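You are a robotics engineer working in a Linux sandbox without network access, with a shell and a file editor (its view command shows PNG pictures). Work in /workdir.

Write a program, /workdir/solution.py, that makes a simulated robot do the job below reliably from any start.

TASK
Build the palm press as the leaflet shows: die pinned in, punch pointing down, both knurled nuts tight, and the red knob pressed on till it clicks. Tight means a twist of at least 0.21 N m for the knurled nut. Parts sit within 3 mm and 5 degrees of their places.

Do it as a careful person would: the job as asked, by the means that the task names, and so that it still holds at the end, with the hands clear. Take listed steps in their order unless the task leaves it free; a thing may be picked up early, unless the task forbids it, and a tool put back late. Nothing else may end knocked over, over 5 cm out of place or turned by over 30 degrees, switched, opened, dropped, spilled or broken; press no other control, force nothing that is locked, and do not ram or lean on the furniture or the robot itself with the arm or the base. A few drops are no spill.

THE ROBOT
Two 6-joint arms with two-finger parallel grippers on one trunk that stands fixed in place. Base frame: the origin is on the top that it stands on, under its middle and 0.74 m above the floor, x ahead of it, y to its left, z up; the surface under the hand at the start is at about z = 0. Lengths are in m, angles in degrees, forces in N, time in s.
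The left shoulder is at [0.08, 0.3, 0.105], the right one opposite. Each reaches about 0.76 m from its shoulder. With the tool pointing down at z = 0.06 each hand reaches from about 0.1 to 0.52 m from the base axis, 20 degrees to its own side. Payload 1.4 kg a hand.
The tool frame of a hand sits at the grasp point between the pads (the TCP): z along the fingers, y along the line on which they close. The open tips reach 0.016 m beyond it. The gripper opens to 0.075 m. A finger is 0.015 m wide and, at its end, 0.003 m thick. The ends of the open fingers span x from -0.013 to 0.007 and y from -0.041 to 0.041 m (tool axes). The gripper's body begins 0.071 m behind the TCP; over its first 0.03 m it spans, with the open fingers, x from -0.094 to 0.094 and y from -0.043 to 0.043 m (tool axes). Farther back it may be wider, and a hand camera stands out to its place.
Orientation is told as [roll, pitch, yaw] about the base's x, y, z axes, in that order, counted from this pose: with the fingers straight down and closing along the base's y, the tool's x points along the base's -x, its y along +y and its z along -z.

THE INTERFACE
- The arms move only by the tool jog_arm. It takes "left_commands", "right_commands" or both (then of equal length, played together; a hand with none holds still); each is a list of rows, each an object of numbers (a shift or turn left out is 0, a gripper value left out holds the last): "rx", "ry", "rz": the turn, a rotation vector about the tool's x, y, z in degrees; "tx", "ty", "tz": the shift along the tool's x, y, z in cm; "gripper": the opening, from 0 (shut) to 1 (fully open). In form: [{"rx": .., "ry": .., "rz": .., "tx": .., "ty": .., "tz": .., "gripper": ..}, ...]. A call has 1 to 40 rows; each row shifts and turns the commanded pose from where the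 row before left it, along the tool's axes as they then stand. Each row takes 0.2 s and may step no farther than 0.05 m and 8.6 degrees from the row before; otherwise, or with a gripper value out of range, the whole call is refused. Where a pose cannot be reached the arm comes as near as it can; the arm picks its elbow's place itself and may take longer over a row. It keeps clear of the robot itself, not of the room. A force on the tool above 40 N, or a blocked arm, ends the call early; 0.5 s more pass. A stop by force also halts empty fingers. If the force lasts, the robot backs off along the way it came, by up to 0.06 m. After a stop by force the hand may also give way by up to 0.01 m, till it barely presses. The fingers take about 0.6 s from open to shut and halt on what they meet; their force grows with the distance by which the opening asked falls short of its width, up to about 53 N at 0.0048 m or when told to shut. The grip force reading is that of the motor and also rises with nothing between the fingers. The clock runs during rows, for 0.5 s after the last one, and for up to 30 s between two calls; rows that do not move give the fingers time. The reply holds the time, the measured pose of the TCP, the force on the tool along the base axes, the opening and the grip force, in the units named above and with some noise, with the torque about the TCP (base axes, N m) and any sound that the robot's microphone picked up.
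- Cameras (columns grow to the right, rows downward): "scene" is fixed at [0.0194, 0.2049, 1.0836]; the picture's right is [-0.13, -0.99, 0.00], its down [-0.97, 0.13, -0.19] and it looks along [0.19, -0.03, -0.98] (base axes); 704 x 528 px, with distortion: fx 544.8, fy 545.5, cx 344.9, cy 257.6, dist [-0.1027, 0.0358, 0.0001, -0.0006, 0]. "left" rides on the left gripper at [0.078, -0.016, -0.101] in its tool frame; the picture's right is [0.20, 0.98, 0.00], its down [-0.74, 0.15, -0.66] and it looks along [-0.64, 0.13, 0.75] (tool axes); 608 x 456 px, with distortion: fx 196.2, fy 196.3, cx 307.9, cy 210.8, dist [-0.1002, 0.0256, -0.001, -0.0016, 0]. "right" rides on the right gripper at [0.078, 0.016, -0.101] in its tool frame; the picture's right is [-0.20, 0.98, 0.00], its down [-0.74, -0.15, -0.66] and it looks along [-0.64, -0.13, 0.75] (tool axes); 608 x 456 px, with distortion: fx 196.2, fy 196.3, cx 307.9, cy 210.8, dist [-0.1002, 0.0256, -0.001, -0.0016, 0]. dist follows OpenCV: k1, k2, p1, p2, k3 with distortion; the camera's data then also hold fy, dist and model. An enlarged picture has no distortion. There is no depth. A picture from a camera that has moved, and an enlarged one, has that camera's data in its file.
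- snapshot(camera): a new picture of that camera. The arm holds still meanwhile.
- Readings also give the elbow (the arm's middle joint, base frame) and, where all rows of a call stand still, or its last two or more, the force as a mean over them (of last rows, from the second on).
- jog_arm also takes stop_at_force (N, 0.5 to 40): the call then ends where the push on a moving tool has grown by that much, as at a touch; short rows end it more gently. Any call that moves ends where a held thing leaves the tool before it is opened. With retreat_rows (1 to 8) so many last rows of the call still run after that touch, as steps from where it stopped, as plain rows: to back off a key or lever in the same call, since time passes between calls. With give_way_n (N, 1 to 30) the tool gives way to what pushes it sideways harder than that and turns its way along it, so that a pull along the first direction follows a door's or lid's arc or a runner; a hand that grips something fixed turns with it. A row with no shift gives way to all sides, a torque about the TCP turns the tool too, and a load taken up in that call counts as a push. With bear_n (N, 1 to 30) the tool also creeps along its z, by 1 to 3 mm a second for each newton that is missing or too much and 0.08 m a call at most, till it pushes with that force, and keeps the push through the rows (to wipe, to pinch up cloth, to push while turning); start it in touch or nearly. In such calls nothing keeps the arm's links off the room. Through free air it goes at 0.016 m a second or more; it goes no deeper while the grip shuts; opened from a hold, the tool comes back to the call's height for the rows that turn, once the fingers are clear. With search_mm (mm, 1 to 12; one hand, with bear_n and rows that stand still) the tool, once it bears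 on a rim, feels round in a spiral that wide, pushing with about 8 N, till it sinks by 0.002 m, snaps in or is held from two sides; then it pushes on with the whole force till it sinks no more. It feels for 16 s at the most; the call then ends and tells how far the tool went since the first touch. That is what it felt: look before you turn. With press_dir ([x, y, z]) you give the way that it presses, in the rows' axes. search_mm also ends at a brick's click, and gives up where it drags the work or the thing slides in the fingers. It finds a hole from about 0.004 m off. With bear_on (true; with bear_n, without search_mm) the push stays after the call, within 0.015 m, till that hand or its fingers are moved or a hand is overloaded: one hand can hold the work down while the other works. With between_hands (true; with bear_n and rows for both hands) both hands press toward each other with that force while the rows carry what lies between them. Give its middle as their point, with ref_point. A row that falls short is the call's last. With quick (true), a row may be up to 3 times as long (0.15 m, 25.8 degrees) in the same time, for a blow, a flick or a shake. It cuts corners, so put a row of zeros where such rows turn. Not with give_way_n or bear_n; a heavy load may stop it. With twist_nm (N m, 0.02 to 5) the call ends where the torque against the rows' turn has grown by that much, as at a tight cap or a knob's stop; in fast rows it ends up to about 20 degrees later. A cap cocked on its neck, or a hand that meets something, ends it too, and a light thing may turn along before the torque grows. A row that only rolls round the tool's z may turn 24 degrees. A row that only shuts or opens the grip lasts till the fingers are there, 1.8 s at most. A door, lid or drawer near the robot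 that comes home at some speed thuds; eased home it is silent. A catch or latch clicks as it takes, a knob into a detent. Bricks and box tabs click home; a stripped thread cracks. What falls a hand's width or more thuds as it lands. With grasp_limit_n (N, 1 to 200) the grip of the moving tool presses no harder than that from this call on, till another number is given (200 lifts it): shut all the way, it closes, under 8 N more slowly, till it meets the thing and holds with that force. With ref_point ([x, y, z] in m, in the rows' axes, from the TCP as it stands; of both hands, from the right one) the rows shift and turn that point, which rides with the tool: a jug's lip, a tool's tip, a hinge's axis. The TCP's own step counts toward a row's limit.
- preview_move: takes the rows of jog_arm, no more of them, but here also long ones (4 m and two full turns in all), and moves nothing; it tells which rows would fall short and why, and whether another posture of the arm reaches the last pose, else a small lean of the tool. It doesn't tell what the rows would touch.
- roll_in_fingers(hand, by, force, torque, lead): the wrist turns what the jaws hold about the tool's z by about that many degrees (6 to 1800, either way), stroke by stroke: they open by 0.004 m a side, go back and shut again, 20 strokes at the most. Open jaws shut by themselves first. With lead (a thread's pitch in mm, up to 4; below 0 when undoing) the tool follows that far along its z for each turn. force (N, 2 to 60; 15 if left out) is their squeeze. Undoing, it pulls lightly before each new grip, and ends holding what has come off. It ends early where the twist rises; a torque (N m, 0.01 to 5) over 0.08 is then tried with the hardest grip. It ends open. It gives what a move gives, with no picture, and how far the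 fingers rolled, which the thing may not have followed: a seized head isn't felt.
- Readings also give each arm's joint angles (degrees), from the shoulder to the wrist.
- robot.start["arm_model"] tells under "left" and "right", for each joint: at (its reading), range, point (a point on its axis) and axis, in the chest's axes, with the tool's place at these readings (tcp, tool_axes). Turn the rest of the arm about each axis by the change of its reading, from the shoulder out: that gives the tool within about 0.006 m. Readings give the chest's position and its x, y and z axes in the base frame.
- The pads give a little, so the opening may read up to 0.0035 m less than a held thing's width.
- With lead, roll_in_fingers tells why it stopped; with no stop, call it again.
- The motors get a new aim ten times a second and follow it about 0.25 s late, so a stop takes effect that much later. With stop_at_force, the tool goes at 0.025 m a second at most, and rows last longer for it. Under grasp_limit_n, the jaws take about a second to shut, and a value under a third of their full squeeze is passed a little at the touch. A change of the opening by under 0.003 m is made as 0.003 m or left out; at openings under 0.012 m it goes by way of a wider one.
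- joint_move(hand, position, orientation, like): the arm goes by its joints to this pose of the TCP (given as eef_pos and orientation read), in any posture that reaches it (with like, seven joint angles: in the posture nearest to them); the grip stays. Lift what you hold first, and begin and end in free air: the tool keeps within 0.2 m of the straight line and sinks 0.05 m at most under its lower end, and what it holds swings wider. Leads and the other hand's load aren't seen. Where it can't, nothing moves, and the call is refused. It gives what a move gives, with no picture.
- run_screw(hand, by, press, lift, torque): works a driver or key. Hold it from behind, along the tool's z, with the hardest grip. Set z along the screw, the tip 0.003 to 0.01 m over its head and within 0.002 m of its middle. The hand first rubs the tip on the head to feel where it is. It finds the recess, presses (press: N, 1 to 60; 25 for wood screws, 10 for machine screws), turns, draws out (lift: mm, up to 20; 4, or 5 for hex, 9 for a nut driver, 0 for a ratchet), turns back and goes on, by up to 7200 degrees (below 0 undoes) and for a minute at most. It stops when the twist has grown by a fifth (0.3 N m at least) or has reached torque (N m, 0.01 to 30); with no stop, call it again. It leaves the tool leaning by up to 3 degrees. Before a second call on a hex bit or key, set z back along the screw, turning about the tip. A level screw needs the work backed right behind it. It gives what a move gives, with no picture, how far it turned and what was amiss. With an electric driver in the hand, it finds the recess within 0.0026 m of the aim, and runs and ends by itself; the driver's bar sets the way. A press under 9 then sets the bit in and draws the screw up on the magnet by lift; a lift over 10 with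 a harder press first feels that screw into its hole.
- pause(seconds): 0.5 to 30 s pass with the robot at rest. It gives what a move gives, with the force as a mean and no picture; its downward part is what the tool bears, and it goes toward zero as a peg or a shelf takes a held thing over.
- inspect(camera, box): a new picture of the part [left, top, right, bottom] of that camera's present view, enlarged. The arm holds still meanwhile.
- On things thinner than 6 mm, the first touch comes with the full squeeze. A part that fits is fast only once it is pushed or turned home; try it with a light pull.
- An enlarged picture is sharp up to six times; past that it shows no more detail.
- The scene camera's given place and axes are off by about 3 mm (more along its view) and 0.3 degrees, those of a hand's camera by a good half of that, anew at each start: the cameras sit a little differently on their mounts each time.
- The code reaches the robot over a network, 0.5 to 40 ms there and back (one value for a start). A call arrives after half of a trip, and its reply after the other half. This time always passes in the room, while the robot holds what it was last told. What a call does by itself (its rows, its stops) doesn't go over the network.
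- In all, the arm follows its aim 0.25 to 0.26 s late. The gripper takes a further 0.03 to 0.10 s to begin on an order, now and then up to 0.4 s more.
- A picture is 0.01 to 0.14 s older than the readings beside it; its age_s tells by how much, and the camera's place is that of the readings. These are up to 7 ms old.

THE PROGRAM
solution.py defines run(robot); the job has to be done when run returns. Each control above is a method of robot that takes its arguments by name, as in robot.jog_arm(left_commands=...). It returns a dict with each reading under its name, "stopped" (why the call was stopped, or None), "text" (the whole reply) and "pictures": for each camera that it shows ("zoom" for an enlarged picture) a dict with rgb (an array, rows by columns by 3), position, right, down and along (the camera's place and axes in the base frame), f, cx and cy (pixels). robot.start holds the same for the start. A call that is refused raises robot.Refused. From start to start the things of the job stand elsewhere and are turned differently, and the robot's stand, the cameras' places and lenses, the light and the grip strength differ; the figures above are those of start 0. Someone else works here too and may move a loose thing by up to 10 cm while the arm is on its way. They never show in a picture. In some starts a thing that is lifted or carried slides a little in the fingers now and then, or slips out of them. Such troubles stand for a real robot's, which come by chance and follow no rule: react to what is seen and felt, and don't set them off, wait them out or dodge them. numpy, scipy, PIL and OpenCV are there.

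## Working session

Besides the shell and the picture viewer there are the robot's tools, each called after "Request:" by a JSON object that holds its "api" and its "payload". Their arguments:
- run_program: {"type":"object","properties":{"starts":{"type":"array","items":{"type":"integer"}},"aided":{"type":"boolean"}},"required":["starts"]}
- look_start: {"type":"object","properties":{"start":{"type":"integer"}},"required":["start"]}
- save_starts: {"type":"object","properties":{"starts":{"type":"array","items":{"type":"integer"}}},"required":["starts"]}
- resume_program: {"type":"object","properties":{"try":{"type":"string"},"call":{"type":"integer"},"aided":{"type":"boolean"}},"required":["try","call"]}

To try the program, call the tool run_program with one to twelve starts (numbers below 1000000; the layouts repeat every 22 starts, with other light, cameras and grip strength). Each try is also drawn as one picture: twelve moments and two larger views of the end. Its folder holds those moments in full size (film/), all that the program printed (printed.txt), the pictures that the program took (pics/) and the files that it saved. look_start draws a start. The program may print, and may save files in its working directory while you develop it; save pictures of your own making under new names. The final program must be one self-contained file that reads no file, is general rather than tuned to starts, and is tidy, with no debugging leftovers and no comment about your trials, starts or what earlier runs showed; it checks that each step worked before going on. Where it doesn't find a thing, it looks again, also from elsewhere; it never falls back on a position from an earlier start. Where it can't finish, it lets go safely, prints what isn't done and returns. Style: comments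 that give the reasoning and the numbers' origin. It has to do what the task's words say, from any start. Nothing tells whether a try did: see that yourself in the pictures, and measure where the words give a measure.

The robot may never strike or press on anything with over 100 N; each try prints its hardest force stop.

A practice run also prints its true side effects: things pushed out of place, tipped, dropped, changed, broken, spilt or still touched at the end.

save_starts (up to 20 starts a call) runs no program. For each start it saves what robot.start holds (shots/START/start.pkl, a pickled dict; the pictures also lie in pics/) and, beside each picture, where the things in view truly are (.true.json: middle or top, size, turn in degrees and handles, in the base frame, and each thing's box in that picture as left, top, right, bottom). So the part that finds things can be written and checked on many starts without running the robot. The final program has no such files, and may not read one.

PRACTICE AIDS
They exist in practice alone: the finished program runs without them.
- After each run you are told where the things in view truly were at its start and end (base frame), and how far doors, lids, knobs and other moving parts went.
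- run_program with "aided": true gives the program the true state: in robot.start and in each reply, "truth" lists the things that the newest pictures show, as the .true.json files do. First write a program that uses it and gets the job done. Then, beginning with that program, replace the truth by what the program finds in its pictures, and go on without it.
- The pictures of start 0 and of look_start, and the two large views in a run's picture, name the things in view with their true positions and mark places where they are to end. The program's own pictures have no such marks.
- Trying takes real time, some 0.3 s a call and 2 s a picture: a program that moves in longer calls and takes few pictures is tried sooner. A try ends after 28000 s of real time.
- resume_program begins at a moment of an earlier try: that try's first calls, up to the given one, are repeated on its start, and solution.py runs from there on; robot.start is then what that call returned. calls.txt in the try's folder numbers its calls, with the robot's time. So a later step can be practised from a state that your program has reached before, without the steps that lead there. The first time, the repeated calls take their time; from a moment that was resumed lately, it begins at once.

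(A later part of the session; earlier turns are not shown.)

```bash
cd /workdir/dev; cat src/70_handling.py
```

```text
# ---------------------------------------------------------------- choosing a grip

SPARE_GAP = 14 * MM     # the fingers open this much wider than the part to go round it
SQUEEZE = 8 * MM        # this much narrower to hold it; the full force comes from 4.8 mm on
LET_GO = 5 * MM         # and this much to let go of it in the press
LIFT = 45 * MM          # a part goes straight up so far: over its neighbours, the rod out of its block
# The table lets the hand lean about 40 degrees to its back and 50 to the camera's side.
ANY_TILT = (-44, -37, -30, -20, -10, 0, 10, 20, 30, 40, 47, 54)


class Grip:
    """The tool's pose in a part's frame, and the width that the fingers close on."""

    def __init__(self, T, width, liking=1.0, key=None, slant=(0, 0, 0)):
        self.T, self.width, self.liking, self.key, self.slant = T, width, liking, key, slant

    def over(self, T, height):
        """The tool's pose on its way down to the part at T; `slant` is that way's in the part's frame."""
        return pose(at=height * (UP + T[:3, :3] @ self.slant)) @ T @ self.T


def closing_axes(kind, T, axis):
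    """The directions, level or nearly, in which the fingers can close along this axis of a part at T."""
    if kind.round and not axis[2]:
        if abs(T[2, 2]) > 0.98:
            return [T[:3, :3] @ rz(angle * DEG) @ axis for angle in range(0, 360, 15)]
        across = np.cross(T[:3, 2], UP)
        return [across / norm(across), -across / norm(across)]
    return [T[:3, :3] @ axis * sense for sense in (1, -1) if abs(T[2, :3] @ axis) < 0.35]


def grips_on(kind, T, tilts, floor):
    """Ways to take a part that lies at T: pads level, fingers down or leaning along the pads."""
    floor = max(floor, apply(T, kind.corners)[:, 2].min())
    for number, (point, axis, width, below, liking) in enumerate(kind.grips):
        pinch = apply(T, point)
        for (way, closing), tilt in itertools.product(enumerate(closing_axes(kind, T, axis)), np.array(tilts) * DEG):
            rot = hand(pinch, np.arctan2(-closing[0], closing[1]), tilt)[:3, :3]
            rot = turn(np.cross(rot[:, 1], closing)) @ rot
            by_socket = kind is RAM and number == BY_SOCKET
            if by_socket:
                # The socket is only 8 mm long, so the tips' leading corner goes right up to the plate.
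                if rot[:, 2] @ T[:3, 2] > -0.55:
                    continue
                pad = np.array([-7 * MM * np.sign(rot[:, 0] @ T[:3, 2]), 0, TIP_DEPTH])
            else:
                # The lowest corner of the 14 mm wide tips stays 2.5 mm over the table. Where that
                # leaves too little of the pads on a low part, the pinch moves toward that corner.
                drop = min(below, pinch[2] - floor - 2.5 * MM) - 7 * MM * abs(np.sin(tilt))
                depth = max(TIP_DEPTH - drop / np.cos(tilt), 0)
                aside = min(max(depth - 14 * MM, 0) / max(np.tan(abs(tilt)), 0.1), 5 * MM) * np.sign(tilt)
                pad = np.array([aside, 0, min(depth, 14 * MM)])
            # Grips near 15 degrees give the camera its best view of the part in the fingers,
            # and a ram plate that stands upright is safer held by its plate.
            liked = liking * (1 - 0.25 * abs(tilt - 15 * DEG)) * (0.1 if by_socket and T[2, 2] > 0.9 else 1)
            pads = [(pad, liked)]
            if from_arms(pinch) < 0.12:
                # Next to an arm's foot the hand gains room by taking the part 4 mm off the pads' middle.
                along = np.cross(closing, UP)
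                off = pad - 4 * MM * np.sign(along @ from_foot(pinch)) * along @ rot
                pads += [(off, 0.7 * liked)] * bool(abs(off[0]) < 5 * MM and off[2] < 14.5 * MM)
            for pad, liked in pads:
                grip = inv(T) @ pose(rot, pinch - rot @ pad)
                # Grips that differ only by a turn of a round part serve alike at the other end.
                key = (number, *np.round(grip[2] * [20, 20, 20, 500]), round(norm(grip[:2, 3]) * 500),
                       0 if kind.round else way)
                yield Grip(grip, width, liked, key, 0.5 * UP * by_socket)


class Seat:
    """A part's place in the press: its pose T there (x, y, z on the base), and how it gets there.

    entries: heights over T at which it meets something that it has to slip over or into, the
    first one first; marks: the points of the part that meet it; slides: it may be let go on the
    way down, once the post comes near the palm; flat: 0 to 1, the merit left to a hand that leans
    over 50 degrees there, which is low for parts that are better stood up on the table first;
    through: the part whose hole it passes first, and that hole's middle.
    """

    def __init__(self, table, kind, x, y, z, entries, marks=((0, 0, 0),), slides=False, hover=12, flat=0.1,
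                 through=None):
        self.kind, self.base, self.at = kind, table.base, np.array([x, y, z]) * MM
        self.entries, self.marks, self.slides = np.array(entries) * MM, np.array(marks) * MM, slides
        self.hover, self.flat, self.through = self.entries[0] + hover * MM, flat, through
        self.relays = []    # where a part for it has been set down so far, to be taken another way

    @property
    def T(self):
        return self.base.T @ pose(at=self.at)

    def poses(self):
        turns = [spin(angle * DEG) for angle in range(0, 360, 15)] if self.kind.round else [np.eye(4)]
        return [self.T @ turned @ alike for turned in turns for alike in self.kind.alike]


def comfort(q):
    """0 to 1: room to the joints' ends, and distance from the wrist's singular sideways posture."""
    room = np.minimum(joint_room(q), 75 * DEG - np.abs(np.nan_to_num(q[..., 4]) - np.pi / 2)).min(-1)
    return ramp(room, 1.5 * DEG, 8.5 * DEG)


def joints_above(arm, tools, heights):
    """Joint angles for each tool pose raised by each of the heights."""
    raised_tools = np.repeat(np.array(tools)[:, None], len(heights), axis=1)
    raised_tools[..., 2, 3] += heights
    return arm.error.joints(raised_tools).reshape(len(tools), len(heights), 6)


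def pick_merit(table, arm, thing, T, grip, q):
    """0 to 1 for a pick with joint angles q (from the grip up); 0 where the hand has no room."""
    gap = min(grip.width + SPARE_GAP, FULL_GAP)
    room = table.clearance(arm, q, gap, table.standing(thing), floor=False).min()
    skin = apply(grip.T, hand_skin(arm.side, gap))
    itself = Thing(thing.kind, np.eye(4)).distance(skin).min()
    room = min(room, apply(T @ grip.T, BODY_SKIN[arm.side])[:, 2].min())
    clear = room > 2 * MM and itself > 1 * MM and apply(T, skin)[:, 2].min() > 1.5 * MM
    return np.interp(room / MM, (2, 6, 15), (0.05, 0.4, 1)) if clear else 0


def plan_seating(table, arm, seat, grip, thing, planned=()):
    """The best of the seat's equal poses for this grip: (merit, pose, height to let go at)."""
    poses = [T for T in [*planned, *seat.poses()] if (T @ grip.T)[2, 2] < 0.1]
    if not poses:
        return 0, None, None
    heights = np.linspace(0, seat.hover, int(seat.hover / (6 * MM)) + 2)
    q = joints_above(arm, [T @ grip.T for T in poses], heights[[0, -1]])
    if seat.kind is NUT:
        # There has to be room for a quarter turn clockwise.
        q = np.hstack([q, joints_above(arm, [T @ spin(-90 * DEG) @ grip.T for T in poses], [0])])
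    # The nearer arm is the stiffer and the more exact one.
    merits = (comfort(q) * (1 - 0.3 * np.abs(np.nan_to_num(q[:, 0, 5])) / np.pi)
              * (1.25 - norm(seat.T[:2, 3] - ARM_BASE[arm.side][:2])))
    merits *= np.interp([np.arccos(-(T @ grip.T)[2, 2] * 0.999) / DEG for T in poses], (42, 50), (1, seat.flat))
    if seat.kind.round and seat.kind is not SPRING:
        # A camera that looks along the axis does not see how the part leans in the fingers. Such a
        # grip is useless for the pin and the rod, and a last resort for the others.
        ray = apply(grip.T @ arm.error.seat(), (0, 0, 0)) - seat.kind.middle
        merits *= np.interp(np.arctan2(norm(ray[:2]), abs(ray[2])) / DEG, (12, 28), (0 if seat.through else 0.12, 1))
    best = 0, None, None
    for k in np.argsort(-merits)[:8]:
        if merits[k] <= best[0]:
            break
        path = joints_above(arm, [poses[k] @ grip.T], heights)[0]
        room = table.clearance(arm, np.nan_to_num(path), grip.width + LET_GO, table.standing(thing))
        lowest = 0
        if seat.slides:
            lowest = 1 + max(np.flatnonzero(room < 5 * MM), default=-1)
            if lowest >= len(heights) or heights[lowest] > 60 * MM:
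                continue
        least = room[lowest:].min()
        merit = merits[k] * np.interp(least, (-1 * MM, 0, 5 * MM), (0, 0.5, 1)) * (1 - 3 * heights[lowest])
        if merit > best[0]:
            best = merit, poses[k], heights[lowest]
    return best


def reachable_grips(table, thing, T, tilts):
    """(merit, arm, grip, joint path) for each grip on the part at T that an arm reaches; best first."""
    options, grips = [], list(grips_on(thing.kind, T, tilts, table.floor(apply(T, thing.kind.middle))))
    for arm in table.arms if grips else ():
        paths = arm.error.joints([grip.over(T, height) for grip in grips
                                  for height in np.linspace(0, LIFT, 4)]).reshape(-1, 4, 6)
        for grip, path, ease in zip(grips, paths, comfort(paths)):
            if ease > 0:
                liking = grip.liking * (1 - 0.1 * abs(path[0, 5]) / np.pi)
                liking *= 0.1 ** sum(np.abs(path[0] - q).max() < 20 * DEG for q in arm.shunned)
                options.append((ease * liking, arm, grip, path))
    return sorted(options, key=lambda option: -option[0])


class Plan:
    """Which arm takes a part by which grip, and the pose that the part goes to."""

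    def __init__(self, merit=0.0, arm=None, grip=None, goal=None):
        self.merit, self.arm, self.grip, self.goal = merit, arm, grip, goal


def tipped(kind, T):
    """How far a part is from upright; lying on a face that it is gripped by counts as worse."""
    on_grip_face = not kind.round and abs(T[2, :3] @ kind.grips[0][1]) > 0.7
    return min(lean_of(T @ alike) for alike in kind.alike) + 45 * DEG * on_grip_face


def plan_direct(table, thing, T, seat, seatings):
    """The best way from pose T on the table straight to the seat; `seatings` saves work between calls."""
    best = Plan()
    tilts = ANY_TILT if tipped(thing.kind, T) > 30 * DEG else range(-10, 41, 10)
    for merit, arm, grip, path in reachable_grips(table, thing, T, tilts):
        if merit <= best.merit:
            break
        if (arm, grip.key) not in seatings:
            seatings[arm, grip.key] = grip, plan_seating(table, arm, seat, grip, thing)
        like, (seating, goal, _) = seatings[arm, grip.key]
        if merit * seating > best.merit:
            merit *= seating * pick_merit(table, arm, thing, T, grip, path)
            if merit > best.merit:
                best = Plan(merit, arm, grip, goal @ spin(yaw_of(like.T @ inv(grip.T)) * thing.kind.round))
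    return best


def free_spots(table, thing):
    """Places on the table with room for the part and a hand, well apart, the roomiest first."""
    spots = np.mgrid[0.14:0.43:0.02, -0.5:0.51:0.02, 0.01:0.02].reshape(3, -1).T
    room = nearest(spots[:, None], table.standing(thing) + MAST + KEPT_OUT, 0.2) - thing.kind.radius
    merit = np.minimum(room, 0.06) - 0.3 * np.abs(from_arms(spots) - 0.28) - 0.03 * np.abs(spots[:, 1])
    chosen = []
    for k in np.argsort(-merit):
        if room[k] > 10 * MM and all(norm(spots[k] - other) > 0.06 for other in chosen):
            chosen.append(spots[k])
    return chosen[:12]


def ways_to_set_down(arm, kind, T, grip):
    """Poses over the origin that a turn about the closing axis brings the part into.

    Yields (merit, the rest, the pose to let go at). Where the hand would meet the table first, the
    part is let go a little short of its rest or a few millimetres over it, and settles by itself.
    """
    closing, skin = grip.T[:3, 1], apply(grip.T, hand_skin(arm.side, grip.width + LET_GO))
    ups = [(rest @ alike)[2, :3] for rest, alike in itertools.product(kind.rests, kind.alike)]
    if kind.round and abs(closing[2]) < 0.5:
        ups = [np.cross(closing, UP) * side * norm(up[:2]) + up[2] * UP for up in ups for side in (1, -1)]
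    elif kind.round:
        ups = [T[2, :3]]
    for k, up in enumerate(ups):
        if abs(up @ closing) > 0.1 or any(up @ earlier > 0.99 for earlier in ups[:k]):
            continue
        rot, options = tipping(T[:3, :3] @ up).T @ T[:3, :3], []
        for short in (0, 8, -8, 16, -16):
            goal = kind.resting(rot @ turn(closing * short * DEG))
            drop = max(3 * MM - apply(goal, skin)[:, 2].min(), 0)
            options.append((1 - abs(short) / 40 - drop / (20 * MM), kind.resting(rot), raised(goal, drop)))
        merit, rest, goal = max(options, key=lambda option: option[0])
        # The pin and the rod stand on a few millimetres, so they are not stood up from lying.
        stood_up = kind in (PIN, ROD) and up[2] > 0.9 and T[2, 2] < 0.9
        if merit > 0.2 and (goal @ grip.T)[2, 2] < -0.5 and not stood_up:
            yield merit, rest, goal


def placings(spots):
    return [shift(*spot[:2]) @ spin(yaw * DEG) for spot in spots for yaw in range(0, 360, 30)]


def plan_relay(table, thing, seat, seatings):
    """A place and pose on the table from which the part can be seated, or else stands more upright."""
    kind, best, tried = thing.kind, Plan(), {}
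    places = placings([spot for spot in free_spots(table, thing)
                       if all(norm(spot[:2] - earlier[:2]) > 0.04 for earlier in seat.relays[-3:])])
    now = tipped(kind, thing.T)
    options = []
    for merit, arm, grip, path in reachable_grips(table, thing, thing.T, ANY_TILT):
        if len(options) > 150:
            break
        merit *= pick_merit(table, arm, thing, thing.T, grip, path)
        for ease, rest, goal in ways_to_set_down(arm, kind, thing.T, grip) if merit and places else ():
            if tipped(kind, rest) < now + 15 * DEG:
                options.append((merit * ease, arm, grip, rest, goal))
    for merit, arm, grip, rest, goal in sorted(options, key=lambda option: -option[0]):
        # Without a way on to the seat, a move is still worth something if it rights the part,
        # and a little if it only gives the fingers more room.
        anyway = 0.1 if tipped(kind, rest) < now - 35 * DEG else 0.002
        q = joints_above(arm, [place @ goal @ grip.T for place in places], np.linspace(0, LIFT, 4))
        merits, looked = merit * comfort(q) * np.linspace(1, 0.9, len(q)), 0
        for k in np.argsort(-merits):
            if merits[k] * (1 if len(tried) < 40 else anyway) <= best.merit or looked >= 6:
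                break
            value = merits[k] * pick_merit(table, arm, thing, places[k] @ goal, grip, q[k])
            if value > best.merit:
                name, looked = tuple(np.round((places[k] @ rest)[:3].ravel(), 2)), looked + 1
< truncated lines 272-382 >
...UEEZE, 3 * MM)
    note("shut", gap=arm.opening, force=arm.reply[arm.side + "_grip_force"], aim=between(thing.T @ grip.T, before),
         pulled=between(before, arm.pose))
    if not arm.holding:
        raise NotThere(f"the fingers closed to {arm.opening / MM:.0f} mm on the {thing.kind.name}", thing)
    # The pads take out what the hand was off across them; what it was off along them stays.
    off = inv(arm.pose) @ thing.T @ grip.T
    arm.grip = pose(ry(turn_of(off[:3, :3])[1]), off[:3, 3] * [1, 0, 1]) @ inv(grip.T)
    arm.held, thing.agreement, thing.score = thing, 0.0, 2.0
    measure_held(table, arm)
    arm.line(raised(arm.pose, LIFT), 6 * MM)
    if not arm.holding:
        raise Trouble(f"the {thing.kind.name} stayed behind")
    if table.floor(thing.middle):
        table.withdraw(arm)


def lower(arm, goal, height, step, patience=0):
    """Go down the line over `goal` to this height; False if the part is held up on the way.

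    A part that is held up beside that line gets `patience` more nudges toward it.
    """
    stalls = 0
    for _ in range(30):
        now = arm.height_over(goal)
        if now < height + 1.5 * MM:
            return True
        aim = max(height, now - (1.5 * MM if stalls else step))
        arm.line(raised(goal, aim) @ inv(arm.grip), 3 * MM, free=False)
        note("lower", aim=aim, off=between(raised(goal, aim), arm.pose @ arm.grip), force=arm.reply[arm.side + "_contact_force"], push=arm.push)
        astray = norm(between(goal, arm.pose @ arm.grip)[:2])
        if astray > 6 * MM:
            raise Trouble(f"the {arm.held.kind.name} is pushed {astray / MM:.0f} mm aside")
        stalls = stalls + 1 if arm.height_over(goal) - aim > 0.7 * (now - aim) and arm.push > 3 * MM else 0
        if stalls > patience * (astray > 0.7 * MM):
            break
    return False


def let_go(table, arm, T):
    """Stop pushing, open the fingers a little and go up; the part is left at T."""
    relaxed = arm.joints(arm.pose)[0] + arm.bias
    arm.send([relaxed + arm.bearing(arm.q)])
    # The lead that bore the part's weight goes as the fingers open.
    arm.send([relaxed] * 3, arm.opening + np.array([0.5, 1, 1]) * (LET_GO + 2 * MM))
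    arm.held.T, arm.held = T, None
    table.withdraw(arm)


def set_down(table, arm, goal):
    """Put the held part on the table at about this pose.

    Unless it rests on a flat face there, it may still roll or tip; then it is forgotten, and the
    place where to look for it is returned.
    """
    thing = arm.held
    table.travel(arm, arm.error.joints(raised(goal, LIFT) @ inv(arm.grip))[0])
    above = raised(goal, 10 * MM) @ inv(arm.grip)
    arm.line(above, 6 * MM)
    arm.settle(above, 1.5 * MM)
    # The table's height is known to a few millimetres here, so feel for it.
    lower(arm, goal, -10 * MM, 3 * MM)
    let_go(table, arm, raised(arm.pose @ arm.grip, -arm.height_over(goal)))
    faces = [(rest @ alike)[2, :3] for rest, alike in itertools.product(thing.kind.rests, thing.kind.alike)]
    faces = [up for up in faces if abs(up[2] if thing.kind.round else np.abs(up).max()) > 0.999]
    if np.max(faces @ goal[2, :3]) > np.cos(3 * DEG) and abs(thing.corners[:, 2].min()) < 3 * MM:
        return None
    return table.lose(thing, thing.middle)


def put_aside(table, arm):
    """Set the held part down on a free spot, if the arm can in one of its resting poses."""
    thing, grip = arm.held, Grip(inv(arm.grip), arm.width)
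    thing.T = arm.pose @ arm.grip
    goals = [goal for _, _, goal in ways_to_set_down(arm, thing.kind, thing.T, grip)]
    goals.sort(key=lambda goal: tipped(thing.kind, goal))
    for goal in [*goals, thing.kind.resting(thing.T[:3, :3])]:
        poses = [place @ goal for place in placings(free_spots(table, thing))]
        q = joints_above(arm, [T @ grip.T for T in poses], np.linspace(0, LIFT, 4))
        for k in np.argsort(-comfort(q), kind="stable")[:20]:
            if comfort(q[k]) > 0 and table.clearance(arm, q[k], arm.width, table.standing()).min() > -MM:
                return set_down(table, arm, poses[k])
    raise Trouble(f"there is no place to set the {thing.kind.name} down")


# ---------------------------------------------------------------- seating

def stud_points(table):
    """For each stud, points on its tip and its foot."""
    return [apply(table.base.T, np.array([(x + dx, y + dy, z) for z in (POST_TOP + 8, STUD_TOP)
                                          for dx, dy in ((4, 0), (-4, 0), (0, 4), (0, -4))]) * MM)
            for x, y in POSTS]


def with_press(table, arm, picture):
    """Tell the picture about the parts that are built in or held."""
    if arm.held:
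        arm.held.T = arm.pose @ arm.grip
    picture.hiders = picture.hiders + [(t.kind.solids, t.T) for t in table.things
                                       if t.built or t is arm.held]
    return picture


def sight_press(table, arm, doubt):
    """Correct the hand's pose, which may be `doubt` mm off, by pictures of the base and the studs."""
    view = with_press(table, arm, arm.view())
    studs = [points for points in stud_points(table) if view.shows(points).mean() > 0.3]
    pictures = [arm.look(table.base.corners)] + [arm.look(points, 12) for points in studs]
    locate = functools.partial(locate_camera, table, [with_press(table, arm, picture) for picture in pictures],
                               [table.base.T], spread(doubt, doubt, doubt / 4, doubt / 4))
    found = [locate((16, 10, 6, 4, 3, 2))]
    if found[0][1] < 0.5:
        # On a stud right in front of the lens, one millimetre is some fifty pixels.
        found.append(locate((60, 40, 25, 16, 10, 6, 4, 3, 2)))
    camera, agreement, _ = max(found, key=lambda result: result[1])
    # Built-in parts cover much of the base; few edges suffice if they lie just where they should.
    moved = norm(apply(arm.view().T @ inv(camera), table.base.middle) - table.base.middle)
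    if agreement < (0.25 if moved < 2 * doubt * MM else 0.4):
        raise NotThere("the press is not where it was seen", table.base)
    arm.fix = camera @ inv(arm.error.tool(arm.q)[0] @ arm.error.seat())


def follow_base(table):
    """The base stands loose, and a part that jams can drag it along: see where it stands now."""
    base = table.base
    arm = min(table.arms, key=lambda arm: (arm.held is not None, norm(arm.pose[:3, 3] - base.middle)))
    for q in views_of_base(table, arm):
        table.travel(arm, q, FULL_GAP)
        picture = with_press(table, arm, arm.look(base.corners, 25))
        slid = Clues(picture, base.middle, 2.5 * MM).slide(BASE, base.T, 30 * MM)[1]
        seen, agreement = max((fit(BASE.solids, T @ spin(yaw * DEG), [picture], spread(6, 1, 0.3, 4),
                                   (16, 10, 6, 4, 3, 2))[:2] for T in (base.T, slid) for yaw in (0, -5, 5)),
                              key=lambda result: result[1])
        note("follow", picture, BASE, seen, ag=agreement, moved=between(base.T, seen))
        if agreement > 0.5:
            move = shift(*seen[:2, 3]) @ spin(yaw_of(seen)) @ inv(base.T)
            # What moves no corner by 2 mm is as likely the arm's own error.
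            if np.linalg.norm(apply(move, base.corners) - base.corners, axis=1).max() > 2 * MM:
                for thing in [base, *(thing for thing in table.things if thing.built)]:
                    thing.T = move @ thing.T
            return


def beside(table, arm, tool):
    """A pose near `tool` from which the held part does not cover the studs."""
    def studs_in_view(T):
        view = arm.view(T)
        view.hiders = [(arm.held.kind.solids, T @ arm.grip)]
        return with_press(table, arm, view).shows(np.vstack(stud_points(table))).mean()

    options = [tool @ shift(y=y * MM) for y in (0, 25, -25, 35, -35)]
    options = [T for T in options if joint_room(arm.joints(T))[0] > DEG and table.clearance(
        arm, arm.joints(T), arm.width, table.standing(), arm.load)[0] > 6 * MM] or [tool]
    return max(options, key=lambda T: studs_in_view(T) - 8 * norm(T[:3, 3] - tool[:3, 3]))


def hover(table, arm, seat, goal):
    """Carry the part over its seat, steered by pictures of it and of the press."""
    waiting = beside(table, arm, raised(goal, seat.hover) @ inv(arm.grip))
    table.travel(arm, arm.error.joints(waiting)[0])
    arm.settle(waiting, 2.5 * MM)
    measure_held(table, arm)
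    sight_press(table, arm, 2)
    above = raised(goal, seat.hover) @ inv(arm.grip)
    arm.line(above, 6 * MM)
    arm.settle(above, 1 * MM if seat.hover > seat.entries[0] + 20 * MM else 2.5 * MM)


def over_hole(table, arm, kind, hole, goal):
    """The goal, moved to where this hole of a built-in part is seen: that part has play in its place."""
    host, hole = next(thing for thing in table.things if thing.built and thing.kind is kind), np.array(hole) * MM
    around = apply(host.T, hole) + 22 * MM * np.vstack([np.eye(3)[:2], -np.eye(3)[:2]])
    picture = among_things(table, arm, arm.look(around), host)
    T, agreement, _ = fit(kind.solids, host.T, [picture], spread(1.2, 0.4, 0.2, 1.2), (14, 10, 7, 5, 3, 3, 2),
                          kind.middle)
    off = (apply(T, hole) - goal[:3, 3])[:2]
    note("hole", picture, kind, T, ag=agreement, off=off, moved=between(host.T, T))
    return shift(*off) @ goal if agreement > 0.4 and norm(off) < 3.5 * MM else goal


def line_up(table, arm, seat, goal, entry):
    """Look again, and bring the part's marks to 2.5 mm over what they have to enter. Returns the goal for that."""
    measure_held(table, arm)
    sight_press(table, arm, 0.6)
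    if seat.through and entry == seat.entries[0]:
        goal = over_hole(table, arm, *seat.through, goal)
    above = raised(goal, entry + 2.5 * MM) @ inv(arm.grip)
    arm.line(above, 4 * MM)
    arm.settle(above, 0.5 * MM, apply(arm.grip, seat.marks))
    note("start", off=between(above, arm.pose))
    return goal


def centre_on_stud(arm, above):
    """Touch the stud inside the held ring from four sides; the middle tells how the ring truly sits."""
    for axis in rz(heading_of(arm.pose)).T[:2]:
        touches = []
        for sense in (1, -1):
            # The play is 2.5 mm each way, the ring may be as far off, and friction takes 2 mm.
            arm.line(pose(at=sense * 7 * MM * axis) @ above @ inv(arm.grip), 3 * MM, free=False)
            touches.append((apply(arm.pose @ arm.grip, (0, 0, 8 * MM)) - above[:3, 3]) @ axis)
        note("touch", a=touches[0], b=touches[1])
        arm.grip = inv(arm.pose) @ pose(at=-np.mean(touches) * axis) @ arm.pose @ arm.grip
    arm.line(above @ inv(arm.grip), 3 * MM)
    arm.settle(above @ inv(arm.grip), 0.5 * MM, apply(arm.grip, [(0, 0, 0)]))


def enter(table, arm, seat, goal, entry, depth):
    """Get the part past one thing that it has to slip over or into, down to `depth` over its seat."""
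    def past():
        # The die is inside its fence well before it is down, where the fingertips may rest on the rails.
        return arm.height_over(goal) < max(entry - 4 * MM, depth + 1.5 * MM, 3.5 * MM)

    # A ring that has the stud inside it cannot be far off, so it is tried without another look.
    on_stud, aim = seat.slides and entry < seat.entries[0], goal
    for attempt, aside in enumerate((0, 3.5, -7, 10.5, -14)):
        if not on_stud:
            if seat.kind is SPRING:
                # It is not measured in the fingers, so try to either side along the pads.
                arm.grip = shift(aside * MM) @ arm.grip
            aim = line_up(table, arm, seat, goal, entry)
        elif attempt:
            centre_on_stud(arm, raised(goal, arm.height_over(goal)))
        if lower(arm, aim, depth, 4 * MM, 2) or past():
            return
        rim = max(arm.height_over(goal), entry)
        # The robot's own search is a last resort where it misleads: it takes a spring's giving way
        # for the hole, and it tips the pin and the rod in the fingers while nothing guides them.
        # The crosshead it would only cock on one of the studs.
        misleads = seat.kind is SPRING or seat.through and entry == seat.entries[0]
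        if seat.kind is not CROSSHEAD and (attempt > 1 or not misleads):
            arm.feel_for_hole()
            note("felt", off=between(goal, arm.pose @ arm.grip), text=arm.reply["stopped"])
            if norm(between(goal, arm.pose @ arm.grip)[:2]) > 10 * MM:
                raise Trouble(f"the {seat.kind.name} has slid off")
            if past():
                return
        arm.line(raised(goal, rim + 3.5 * MM) @ inv(arm.grip), 4 * MM, free=False)
    raise Trouble(f"the {seat.kind.name} does not go in")


def insert(table, arm, seat, goal, release):
    """Lower the part over or into each thing that it meets, down to `release` over its seat."""
    def go_down(height, short):
        if not lower(arm, goal, height, 15 * MM) and arm.height_over(goal) > height + short:
            raise Trouble(f"the {seat.kind.name} is held up {arm.height_over(goal) / MM:.0f} mm over its place")

    for entry in seat.entries[seat.entries >= release]:
        go_down(entry + 4 * MM, 8 * MM)
        enter(table, arm, seat, goal, entry, max(release, entry - 6 * MM))
    # A ring that is on its post finds the rest of the way by itself.
    go_down(release, 50 * MM if seat.slides else 5 * MM)
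    note("down", by=arm.height_over(goal))


def seen_at(table, arm, thing, T, higher):
    """Look for a part at pose T in the press, or up to so much higher. Returns its pose, or None."""
    kind = thing.kind

    def shown(tool):
        view = among_things(table, arm, arm.view(tool), thing)
        return view.shows(apply(T, kind.skin)).mean()

    def best_fit(starts):
        picture = arm.look(np.vstack([apply(start, kind.corners) for start in starts]), 10)
        among_things(table, arm, picture, thing)
        seen, agreement = max((fit(kind.solids, start, [picture], spread(1, 2.5, 1.5, 1.5), (14, 10, 7, 5, 3, 3, 2),
                                   kind.middle)[:2] for start in starts), key=lambda result: result[1])
        note("after", picture, kind, seen, ag=agreement, off=between(T, seen), shown=shown(arm.pose))
        return seen, agreement

    others = sorted(views_of_base(table, arm), key=lambda q: -shown(arm.error.tool(q)[0]))[:2]
    elsewhere = [*(raised(T, height) for height in np.arange(0, higher, 5 * MM)),
                 *(pose(at=rz(angle) @ [4 * MM, 0, 0]) @ raised(T, height)
                   for angle in np.arange(4) * np.pi / 2 for height in (0, 5 * MM))]
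    found = [(None, 0.35)]
    for q in [None] * int(shown(arm.pose) > 0.4) + others:
        if q is not None:
            table.travel(arm, q, FULL_GAP)
        sight_press(table, arm, 2)
        seen, agreement = best_fit([T])
        if agreement > 0.35 and norm(apply(seen, kind.middle) - apply(T, kind.middle)) < 2.7 * MM:
            return seen
        found.append(best_fit(elsewhere))
    return max(found, key=lambda result: result[1])[0]
```

```bash
cd /workdir/dev; cat src/50_table.py src/60_survey.py
```

```text
# ---------------------------------------------------------------- keeping clear of things

ROOMY = 30 * MM     # clearances are told up to this much
# The camera mast leans back from its foot at the origin; each arm stands on a foot of its own.
MAST = [Thing(Kind("mast foot", [Cylinder(110, (0, 45)), Cylinder(75, (0, 130))]), np.eye(4)),
        Thing(Kind("mast", [Cylinder(60, (0, 700))]), pose(ry(-15 * DEG), (0, 0, 0.08)))]
ARM_FOOT = Kind("arm foot", [Cylinder(90, (0, 140))])
# The robot lets no hand come nearer to either foot than this (mapped with preview_move).
KEPT_OUT = [Thing(Kind("kept out", [Capsule(44, 71, 38), Capsule(67, 0, 115)]), shift(*foot[:2]))
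            for foot in ARM_BASE.values()]
# The table stands in a corner; its walls and its left edge are counted from the press base.
WALLS = [Kind("far wall", [Box((440, 540), (-740, 900), (0, 900))]),
         Kind("right wall", [Box((-700, 540), (-740, -640), (0, 900))])]
LEFT_EDGE = 0.63
LIFTED = np.array([-12, 75, 82, 90]) * DEG      # joints 2 to 5: hand drawn in, 0.3 m high
PARKED = np.r_[-25 * DEG, LIFTED, 0]            # and swung to the arm's own side
ARM_LINK = Kind("arm link", [Cylinder(2 * LINK_RADIUS / MM, (-30, 290))])
WHOLE_HAND = Kind("hand", [Box((-96, 96), (-45, 45), (-125, 16)), Cylinder(80, (-260, -125), at=(-44, 0))])


class NoWay(Trouble):
    """No path to a posture keeps clear of things."""


def from_foot(points):
    """The level way from the nearer arm's foot to each point."""
    return (points - np.where(points[..., 1:2] > 0, ARM_BASE["left"], ARM_BASE["right"])) * [1, 1, 0]


def from_arms(points):
    return np.linalg.norm(from_foot(points), axis=-1)


def nearest(points, things, cap=ROOMY):
    """For each row of points (rows by points by 3), the least distance to any of the things."""
    least = np.full(len(points), cap)
    low, high = points.min(1) - cap, points.max(1) + cap
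    for thing in things:
        corners = thing.corners
        rows = np.flatnonzero(((low < corners.max(0)) & (high > corners.min(0))).all(1))
        if len(rows):
            row, column = np.nonzero(((points[rows] > corners.min(0) - cap)
                                      & (points[rows] < corners.max(0) + cap)).all(2))
            if len(row):
                np.minimum.at(least, rows[row], thing.distance(points[rows[row], column]))
    return least


def carried(tools, points):
    """Points of the tool's frame, for each of the tool poses."""
    return points @ tools[:, :3, :3].transpose(0, 2, 1) + tools[:, None, :3, 3]


class Table:
    """What is known to stand on the table, and both arms."""

    def __init__(self, robot):
        self.arms = [Arm(robot, side) for side in MIRROR]
        self.scene = Camera(robot, "scene")
        self.things, self.base = [], None
        self.astray = set()     # kinds of which one may lie any way up, or on the plate of the press
        self.disproved = []     # finds that did not hold from close by
        self.random = np.random.default_rng(0)

    def other(self, arm):
        return self.arms[arm is self.arms[0]]

    def best(self, kind):
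        """The likeliest things of a kind, as many as the job has of it."""
        return sorted((thing for thing in self.things if thing.kind is kind),
                      key=lambda thing: -thing.score - 2 * thing.built)[:kind.count]

    def standing(self, *but):
        """The things that no hand holds."""
        return [thing for thing in self.things
                if thing not in but and all(thing is not arm.held for arm in self.arms)]

    def lose(self, thing, near):
        """Forget a part that has fallen or tipped near this point, which is returned."""
        self.things.remove(thing)
        self.astray.add(thing.kind)
        return near

    def floor(self, points):
        """The height of what lies under these points: the table, or the plate of the press."""
        if self.base is None:
            return np.zeros(np.shape(points)[:-1])
        plate = BASE.solids[0]
        inside = (np.abs(apply(inv(self.base.T), points)[..., :2]) < plate.high[:2]).all(-1)
        return inside * plate.high[2]

    def bodies(self, arm, q=None):
        """An arm's foot, links and hand, as things to keep clear of or to look past."""
        q = arm.q if q is None else q
        joints = forward(arm.side, q)[1][0] + arm.error.terms[10:13]
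        ways = np.diff(joints[:3], axis=0)
        return [Thing(ARM_FOOT, shift(*arm.error.foot[:2])),
                *(Thing(ARM_LINK, pose(tipping(way), start)) for way, start in zip(ways, joints)),
                Thing(WHOLE_HAND, arm.error.tool(q)[0])]

    def clearance(self, arm, q, gap, things, load=None, floor=True):
        """For rows of joint angles: how far the arm, and a load (tool-frame points), keep clear.

        The other arm counts as parked, since it is before this one travels.
        """
        q = np.atleast_2d(q)
        read, joints = forward(arm.side, q)
        skin = hand_skin(arm.side, gap)
        points = carried(arm.fix @ arm.error.tool(q), skin if load is None else np.vstack([skin, load]))
        around = things + MAST + self.bodies(self.other(arm), PARKED)
        least = np.minimum(nearest(points, around + self.bodies(arm)[:1]), nearest(carried(read, skin), KEPT_OUT))
        if floor:
            least = np.minimum(least, points[..., 2].min(1))
        links = link_points(joints) + arm.error.terms[10:13]
        least = np.minimum(least, nearest(links, around, ROOMY + LINK_RADIUS) - LINK_RADIUS)
        # The hand against its own upper arm, which is slimmer than the joints at its ends.
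        upper = links[:, :7, None] - points[:, None, ::8]
        return np.minimum(least, np.linalg.norm(upper, axis=3).min((1, 2)) - 0.8 * LINK_RADIUS)

    def route(self, arm, goal, gap):
        """Rows of joint angles from here to `goal` that keep 20 mm clear, less only at the ends."""
        things, load = self.standing() + self.bodies(self.other(arm)), arm.load
        ends = self.clearance(arm, [arm.q, goal], gap, things, load)
        # Detours go toward the lifted posture: at both ends alike, then at one more than at the
        # other, and at random if that is not enough.
        lifted = [np.r_[q[0], LIFTED, q[5]] for q in (arm.q, goal)]
        shares = sorted(itertools.product((0, 0.15, 0.3, 0.5, 0.75, 1), repeat=2), key=lambda two: two[0] != two[1])
        for attempt in range(200):
            share = np.c_[[*shares[attempt]]] if attempt < len(shares) else self.random.uniform(0, 1, (2, 6))
            stops = np.array([arm.q, goal]) + share * (np.array(lifted) - [arm.q, goal])
            if attempt >= len(shares):
                stops += self.random.normal(0, 15 * DEG * attempt / 200, (2, 6))
            if attempt and joint_room(stops).min() < 3 * DEG:
                continue
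            path = rows_through(arm.side, np.vstack([arm.q, stops, goal]))
            places = forward(arm.side, np.vstack([arm.q, path]))[0][:, :3, 3]
            gone = np.cumsum(np.linalg.norm(np.diff(places, axis=0), axis=1))
            need = np.minimum(ends[0] + 0.2 * gone, ends[1] + 0.2 * (gone[-1] - gone)) - 3 * MM
            if (self.clearance(arm, path, gap, things, load) > np.minimum(need, 20 * MM)).all():
                return path
        raise NoWay(f"no free way for the {arm.side} arm")

    def move(self, arm, q, gap=None):
        if np.abs(arm.q - PARKED).max() < 5 * DEG:
            arm.go_slack()      # a stop of the other arm resets this one's command as well
        arm.fix = np.eye(4)
        path = self.route(arm, q, max(arm.opening, gap or 0))
        arm.follow(path, None if gap is None else np.full(len(path), gap))

    def park(self, arm):
        if np.abs(arm.q - PARKED).max() > 5 * DEG:
            self.move(arm, PARKED)

    def travel(self, arm, q, gap=None):
        """Take the arm to joint angles q through free air; an empty hand sets its gap on the way."""
        self.park(self.other(arm))
        self.move(arm, q, gap)

    def withdraw(self, arm):
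        """Go up till the hand and its load are 15 mm clear, or as far as the arm gets.

        The way is straight up; where the robot bars that, it slants away from the nearer arm's foot.
        """
        away = from_foot(arm.pose[:3, 3])
        for slant in (0, 0.4, 1):
            way = UP + slant * away / norm(away)
            path = arm.joints([pose(at=height * way) @ arm.pose for height in np.arange(8, 170, 8) * MM])
            path = path[np.cumprod(joint_room(path) > 0.5 * DEG) > 0]
            if not len(path):
                return
            room = self.clearance(arm, path, arm.opening, self.standing(), arm.load)
            enough = room >= min(15 * MM, room.max())
            with contextlib.suppress(Barred):
                return arm.follow(path[:enough.argmax() + 1], free=False)
        raise Trouble(f"the {arm.side} hand does not get clear")


def rows_through(side, stops):
    """Joint angles along straight pieces between stops: 25 mm or 7 degrees a row, eased at the ends."""
    fine = np.vstack([np.linspace(a, b, 20) for a, b in zip(stops, stops[1:])])
    T = forward(side, fine)[0]
    moves = np.linalg.norm(np.diff(T[:, :3, 3], axis=0), axis=1) / (25 * MM)
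    turns = np.linalg.norm(turn_of(T[1:, :3, :3] @ T[:-1, :3, :3].transpose(0, 2, 1)), axis=1) / (7 * DEG)
    gone = np.r_[0, np.cumsum(np.maximum(moves, turns) + 1e-9)]
    n = int(gone[-1]) + 3
    pace = np.cumsum(np.minimum(np.minimum(np.arange(n) + 1, n - np.arange(n)) / 2.5, 1))
    return np.column_stack([np.interp(pace / pace[-1] * gone[-1], gone, joint) for joint in fine.T])


# ---------------------------------------------------------------- learning the arms' errors

def locate_camera(table, pictures, starts, covariance, reaches):
    """Fit the base from each start; returns the camera's true pose, the agreement and the covariance."""
    picture = pictures[0]
    seen, agreement, covariance = max(
        (fit(BASE.solids, start, pictures, covariance, reaches, apply(inv(start), picture.eye))
         for start in starts), key=lambda result: result[1])
    camera = table.base.T @ inv(seen) @ picture.T
    for each in pictures: note("base", each, BASE, seen, ag=agreement, moved=between(picture.T, camera))
    return camera, agreement, covariance


def learn_from_base(table, arm, loose):
    """One sighting for the arm's error model; `loose` while the camera may be several degrees off."""
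    picture = arm.look(table.base.corners, 25 if loose else 10)
    base = table.base.T
    starts = [base]
    if loose:
        clues = Clues(picture, base[:3, 3], 2.5 * MM)
        for _ in range(2):
            middle = picture.project(base[:3, 3])
            old, new = picture.rays([middle, middle + clues.match(BASE, base, 20)[1]])
            swing = turn(np.cross(old, new) / norm(old) / norm(new))
            base = pose(swing, picture.eye - swing @ picture.eye) @ base
        starts = [nudged(base, np.r_[0, 0, 0, new / norm(new) * roll * DEG]) for roll in (0, -4, 4)]
    camera, agreement, covariance = locate_camera(
        table, [picture], starts, spread(20, 20, 5, 5) if loose else spread(5, 5, 1.5, 1.5),
        (20, 14, 10, 8, 5, 4, 3, 2) if loose else (10, 6, 4, 3, 2))
    if agreement > 0.55:
        arm.error.learn(arm.q, camera, covariance)
    return agreement > 0.55


def views_of_base(table, arm):
    """Postures that differ in every joint and from which the hand's camera sees the base."""
    toward = np.arctan2(*(table.base.T[:3, 3] - ARM_BASE[arm.side])[1::-1])
    # Heading (from the line to the base), tilt, the tool's distance from the base, its height.
    for heading, tilt, back, height in ((0, 25, 60, 230), (-45, 30, 40, 240), (-85, 15, 0, 220),
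                                        (-20, 45, 100, 220), (20, 20, 130, 210), (50, 35, 40, 230),
                                        (90, 15, 30, 215), (10, 25, -10, 215)):
        heading = toward + heading * DEG
        at = table.base.T[:3, 3] + rz(heading) @ [-back * MM, 0, height * MM]
        # The wrist bends only so far: lean the hand outward till the arm reaches the pose.
        poses = [nudged(hand(at, heading, tilt * DEG), np.r_[0, 0, 0, rz(toward) @ [0, -lean * DEG, 0]])
                 for lean in range(0, 40, 5)]
        q = arm.error.joints(poses)
        q = q[joint_room(q) > 4 * DEG][:1]
        if len(q) and table.clearance(arm, q, FULL_GAP, table.standing())[0] > 25 * MM:
            yield q[0]


def calibrate(table, arm):
    learnt = 0
    for q in views_of_base(table, arm):
        table.travel(arm, q)
        learnt += learn_from_base(table, arm, loose=learnt < 3)
    if learnt < 4:
        raise Trouble(f"the {arm.side} hand's camera does not make out the press base")


def find_base(table, camera):
    """Look for the base with this camera; a hand first goes high up in front of the mast."""
    for arm in table.arms:
        table.park(arm)
        arm.error.forget()
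    table.things, table.base = [], None
    if camera in table.arms:
        table.travel(camera, np.r_[60 * DEG, LIFTED, 50 * DEG])
    survey(table, camera, [BASE])
    if not table.things:
        raise Trouble("the press base is not in view")
    T, view = table.best(BASE)[0].T, camera.view()
    if view.rough:
        # The base stands level, so its seeming lean is the camera's own.
        T = pose(at=view.eye) @ pose(tipping(T[:3, 2]).T) @ pose(at=-view.eye) @ T
    table.base = Thing(BASE, shift(*T[:2, 3]) @ spin(yaw_of(T)))
    table.things = [table.base]


def square_up(table):
    """Move the world so that the feet of the arms learnt so far stand where they are said to.

    The arms know better than the first view where on the table the base is, and how it is turned.
    """
    learnt = [arm.error for arm in table.arms if arm.error.sightings]
    seen, said = np.array([error.foot for error in learnt]), np.array([ARM_BASE[error.side] for error in learnt])
    move = shift(*said.mean(0)[:2]) @ spin(np.arctan2(*(seen[0] - seen[-1])[:2])) @ shift(*-seen.mean(0)[:2])
    table.base.T = move @ table.base.T
    for error in learnt:
        error.move_world(move)


def set_up(table):
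    """Find the base, learn both arms' errors from it, and look the table over."""
    for camera in (table.scene, *table.arms):
        try:
            find_base(table, camera)
            for arm in table.arms:
                calibrate(table, arm)
                square_up(table)
            pictures = []
            for arm in table.arms[::-1]:
                table.travel(arm, np.r_[35 * DEG, LIFTED, 0])
                pictures.append(arm.snapshot())
            find_leaflet(table, pictures)
            table.things += [Thing(wall, shift(*table.base.T[:2, 3])) for wall in WALLS]
            return look_over(table, [*PARTS, BLOCK, REST])
        except Trouble as trouble:
            last = trouble
    raise last
```

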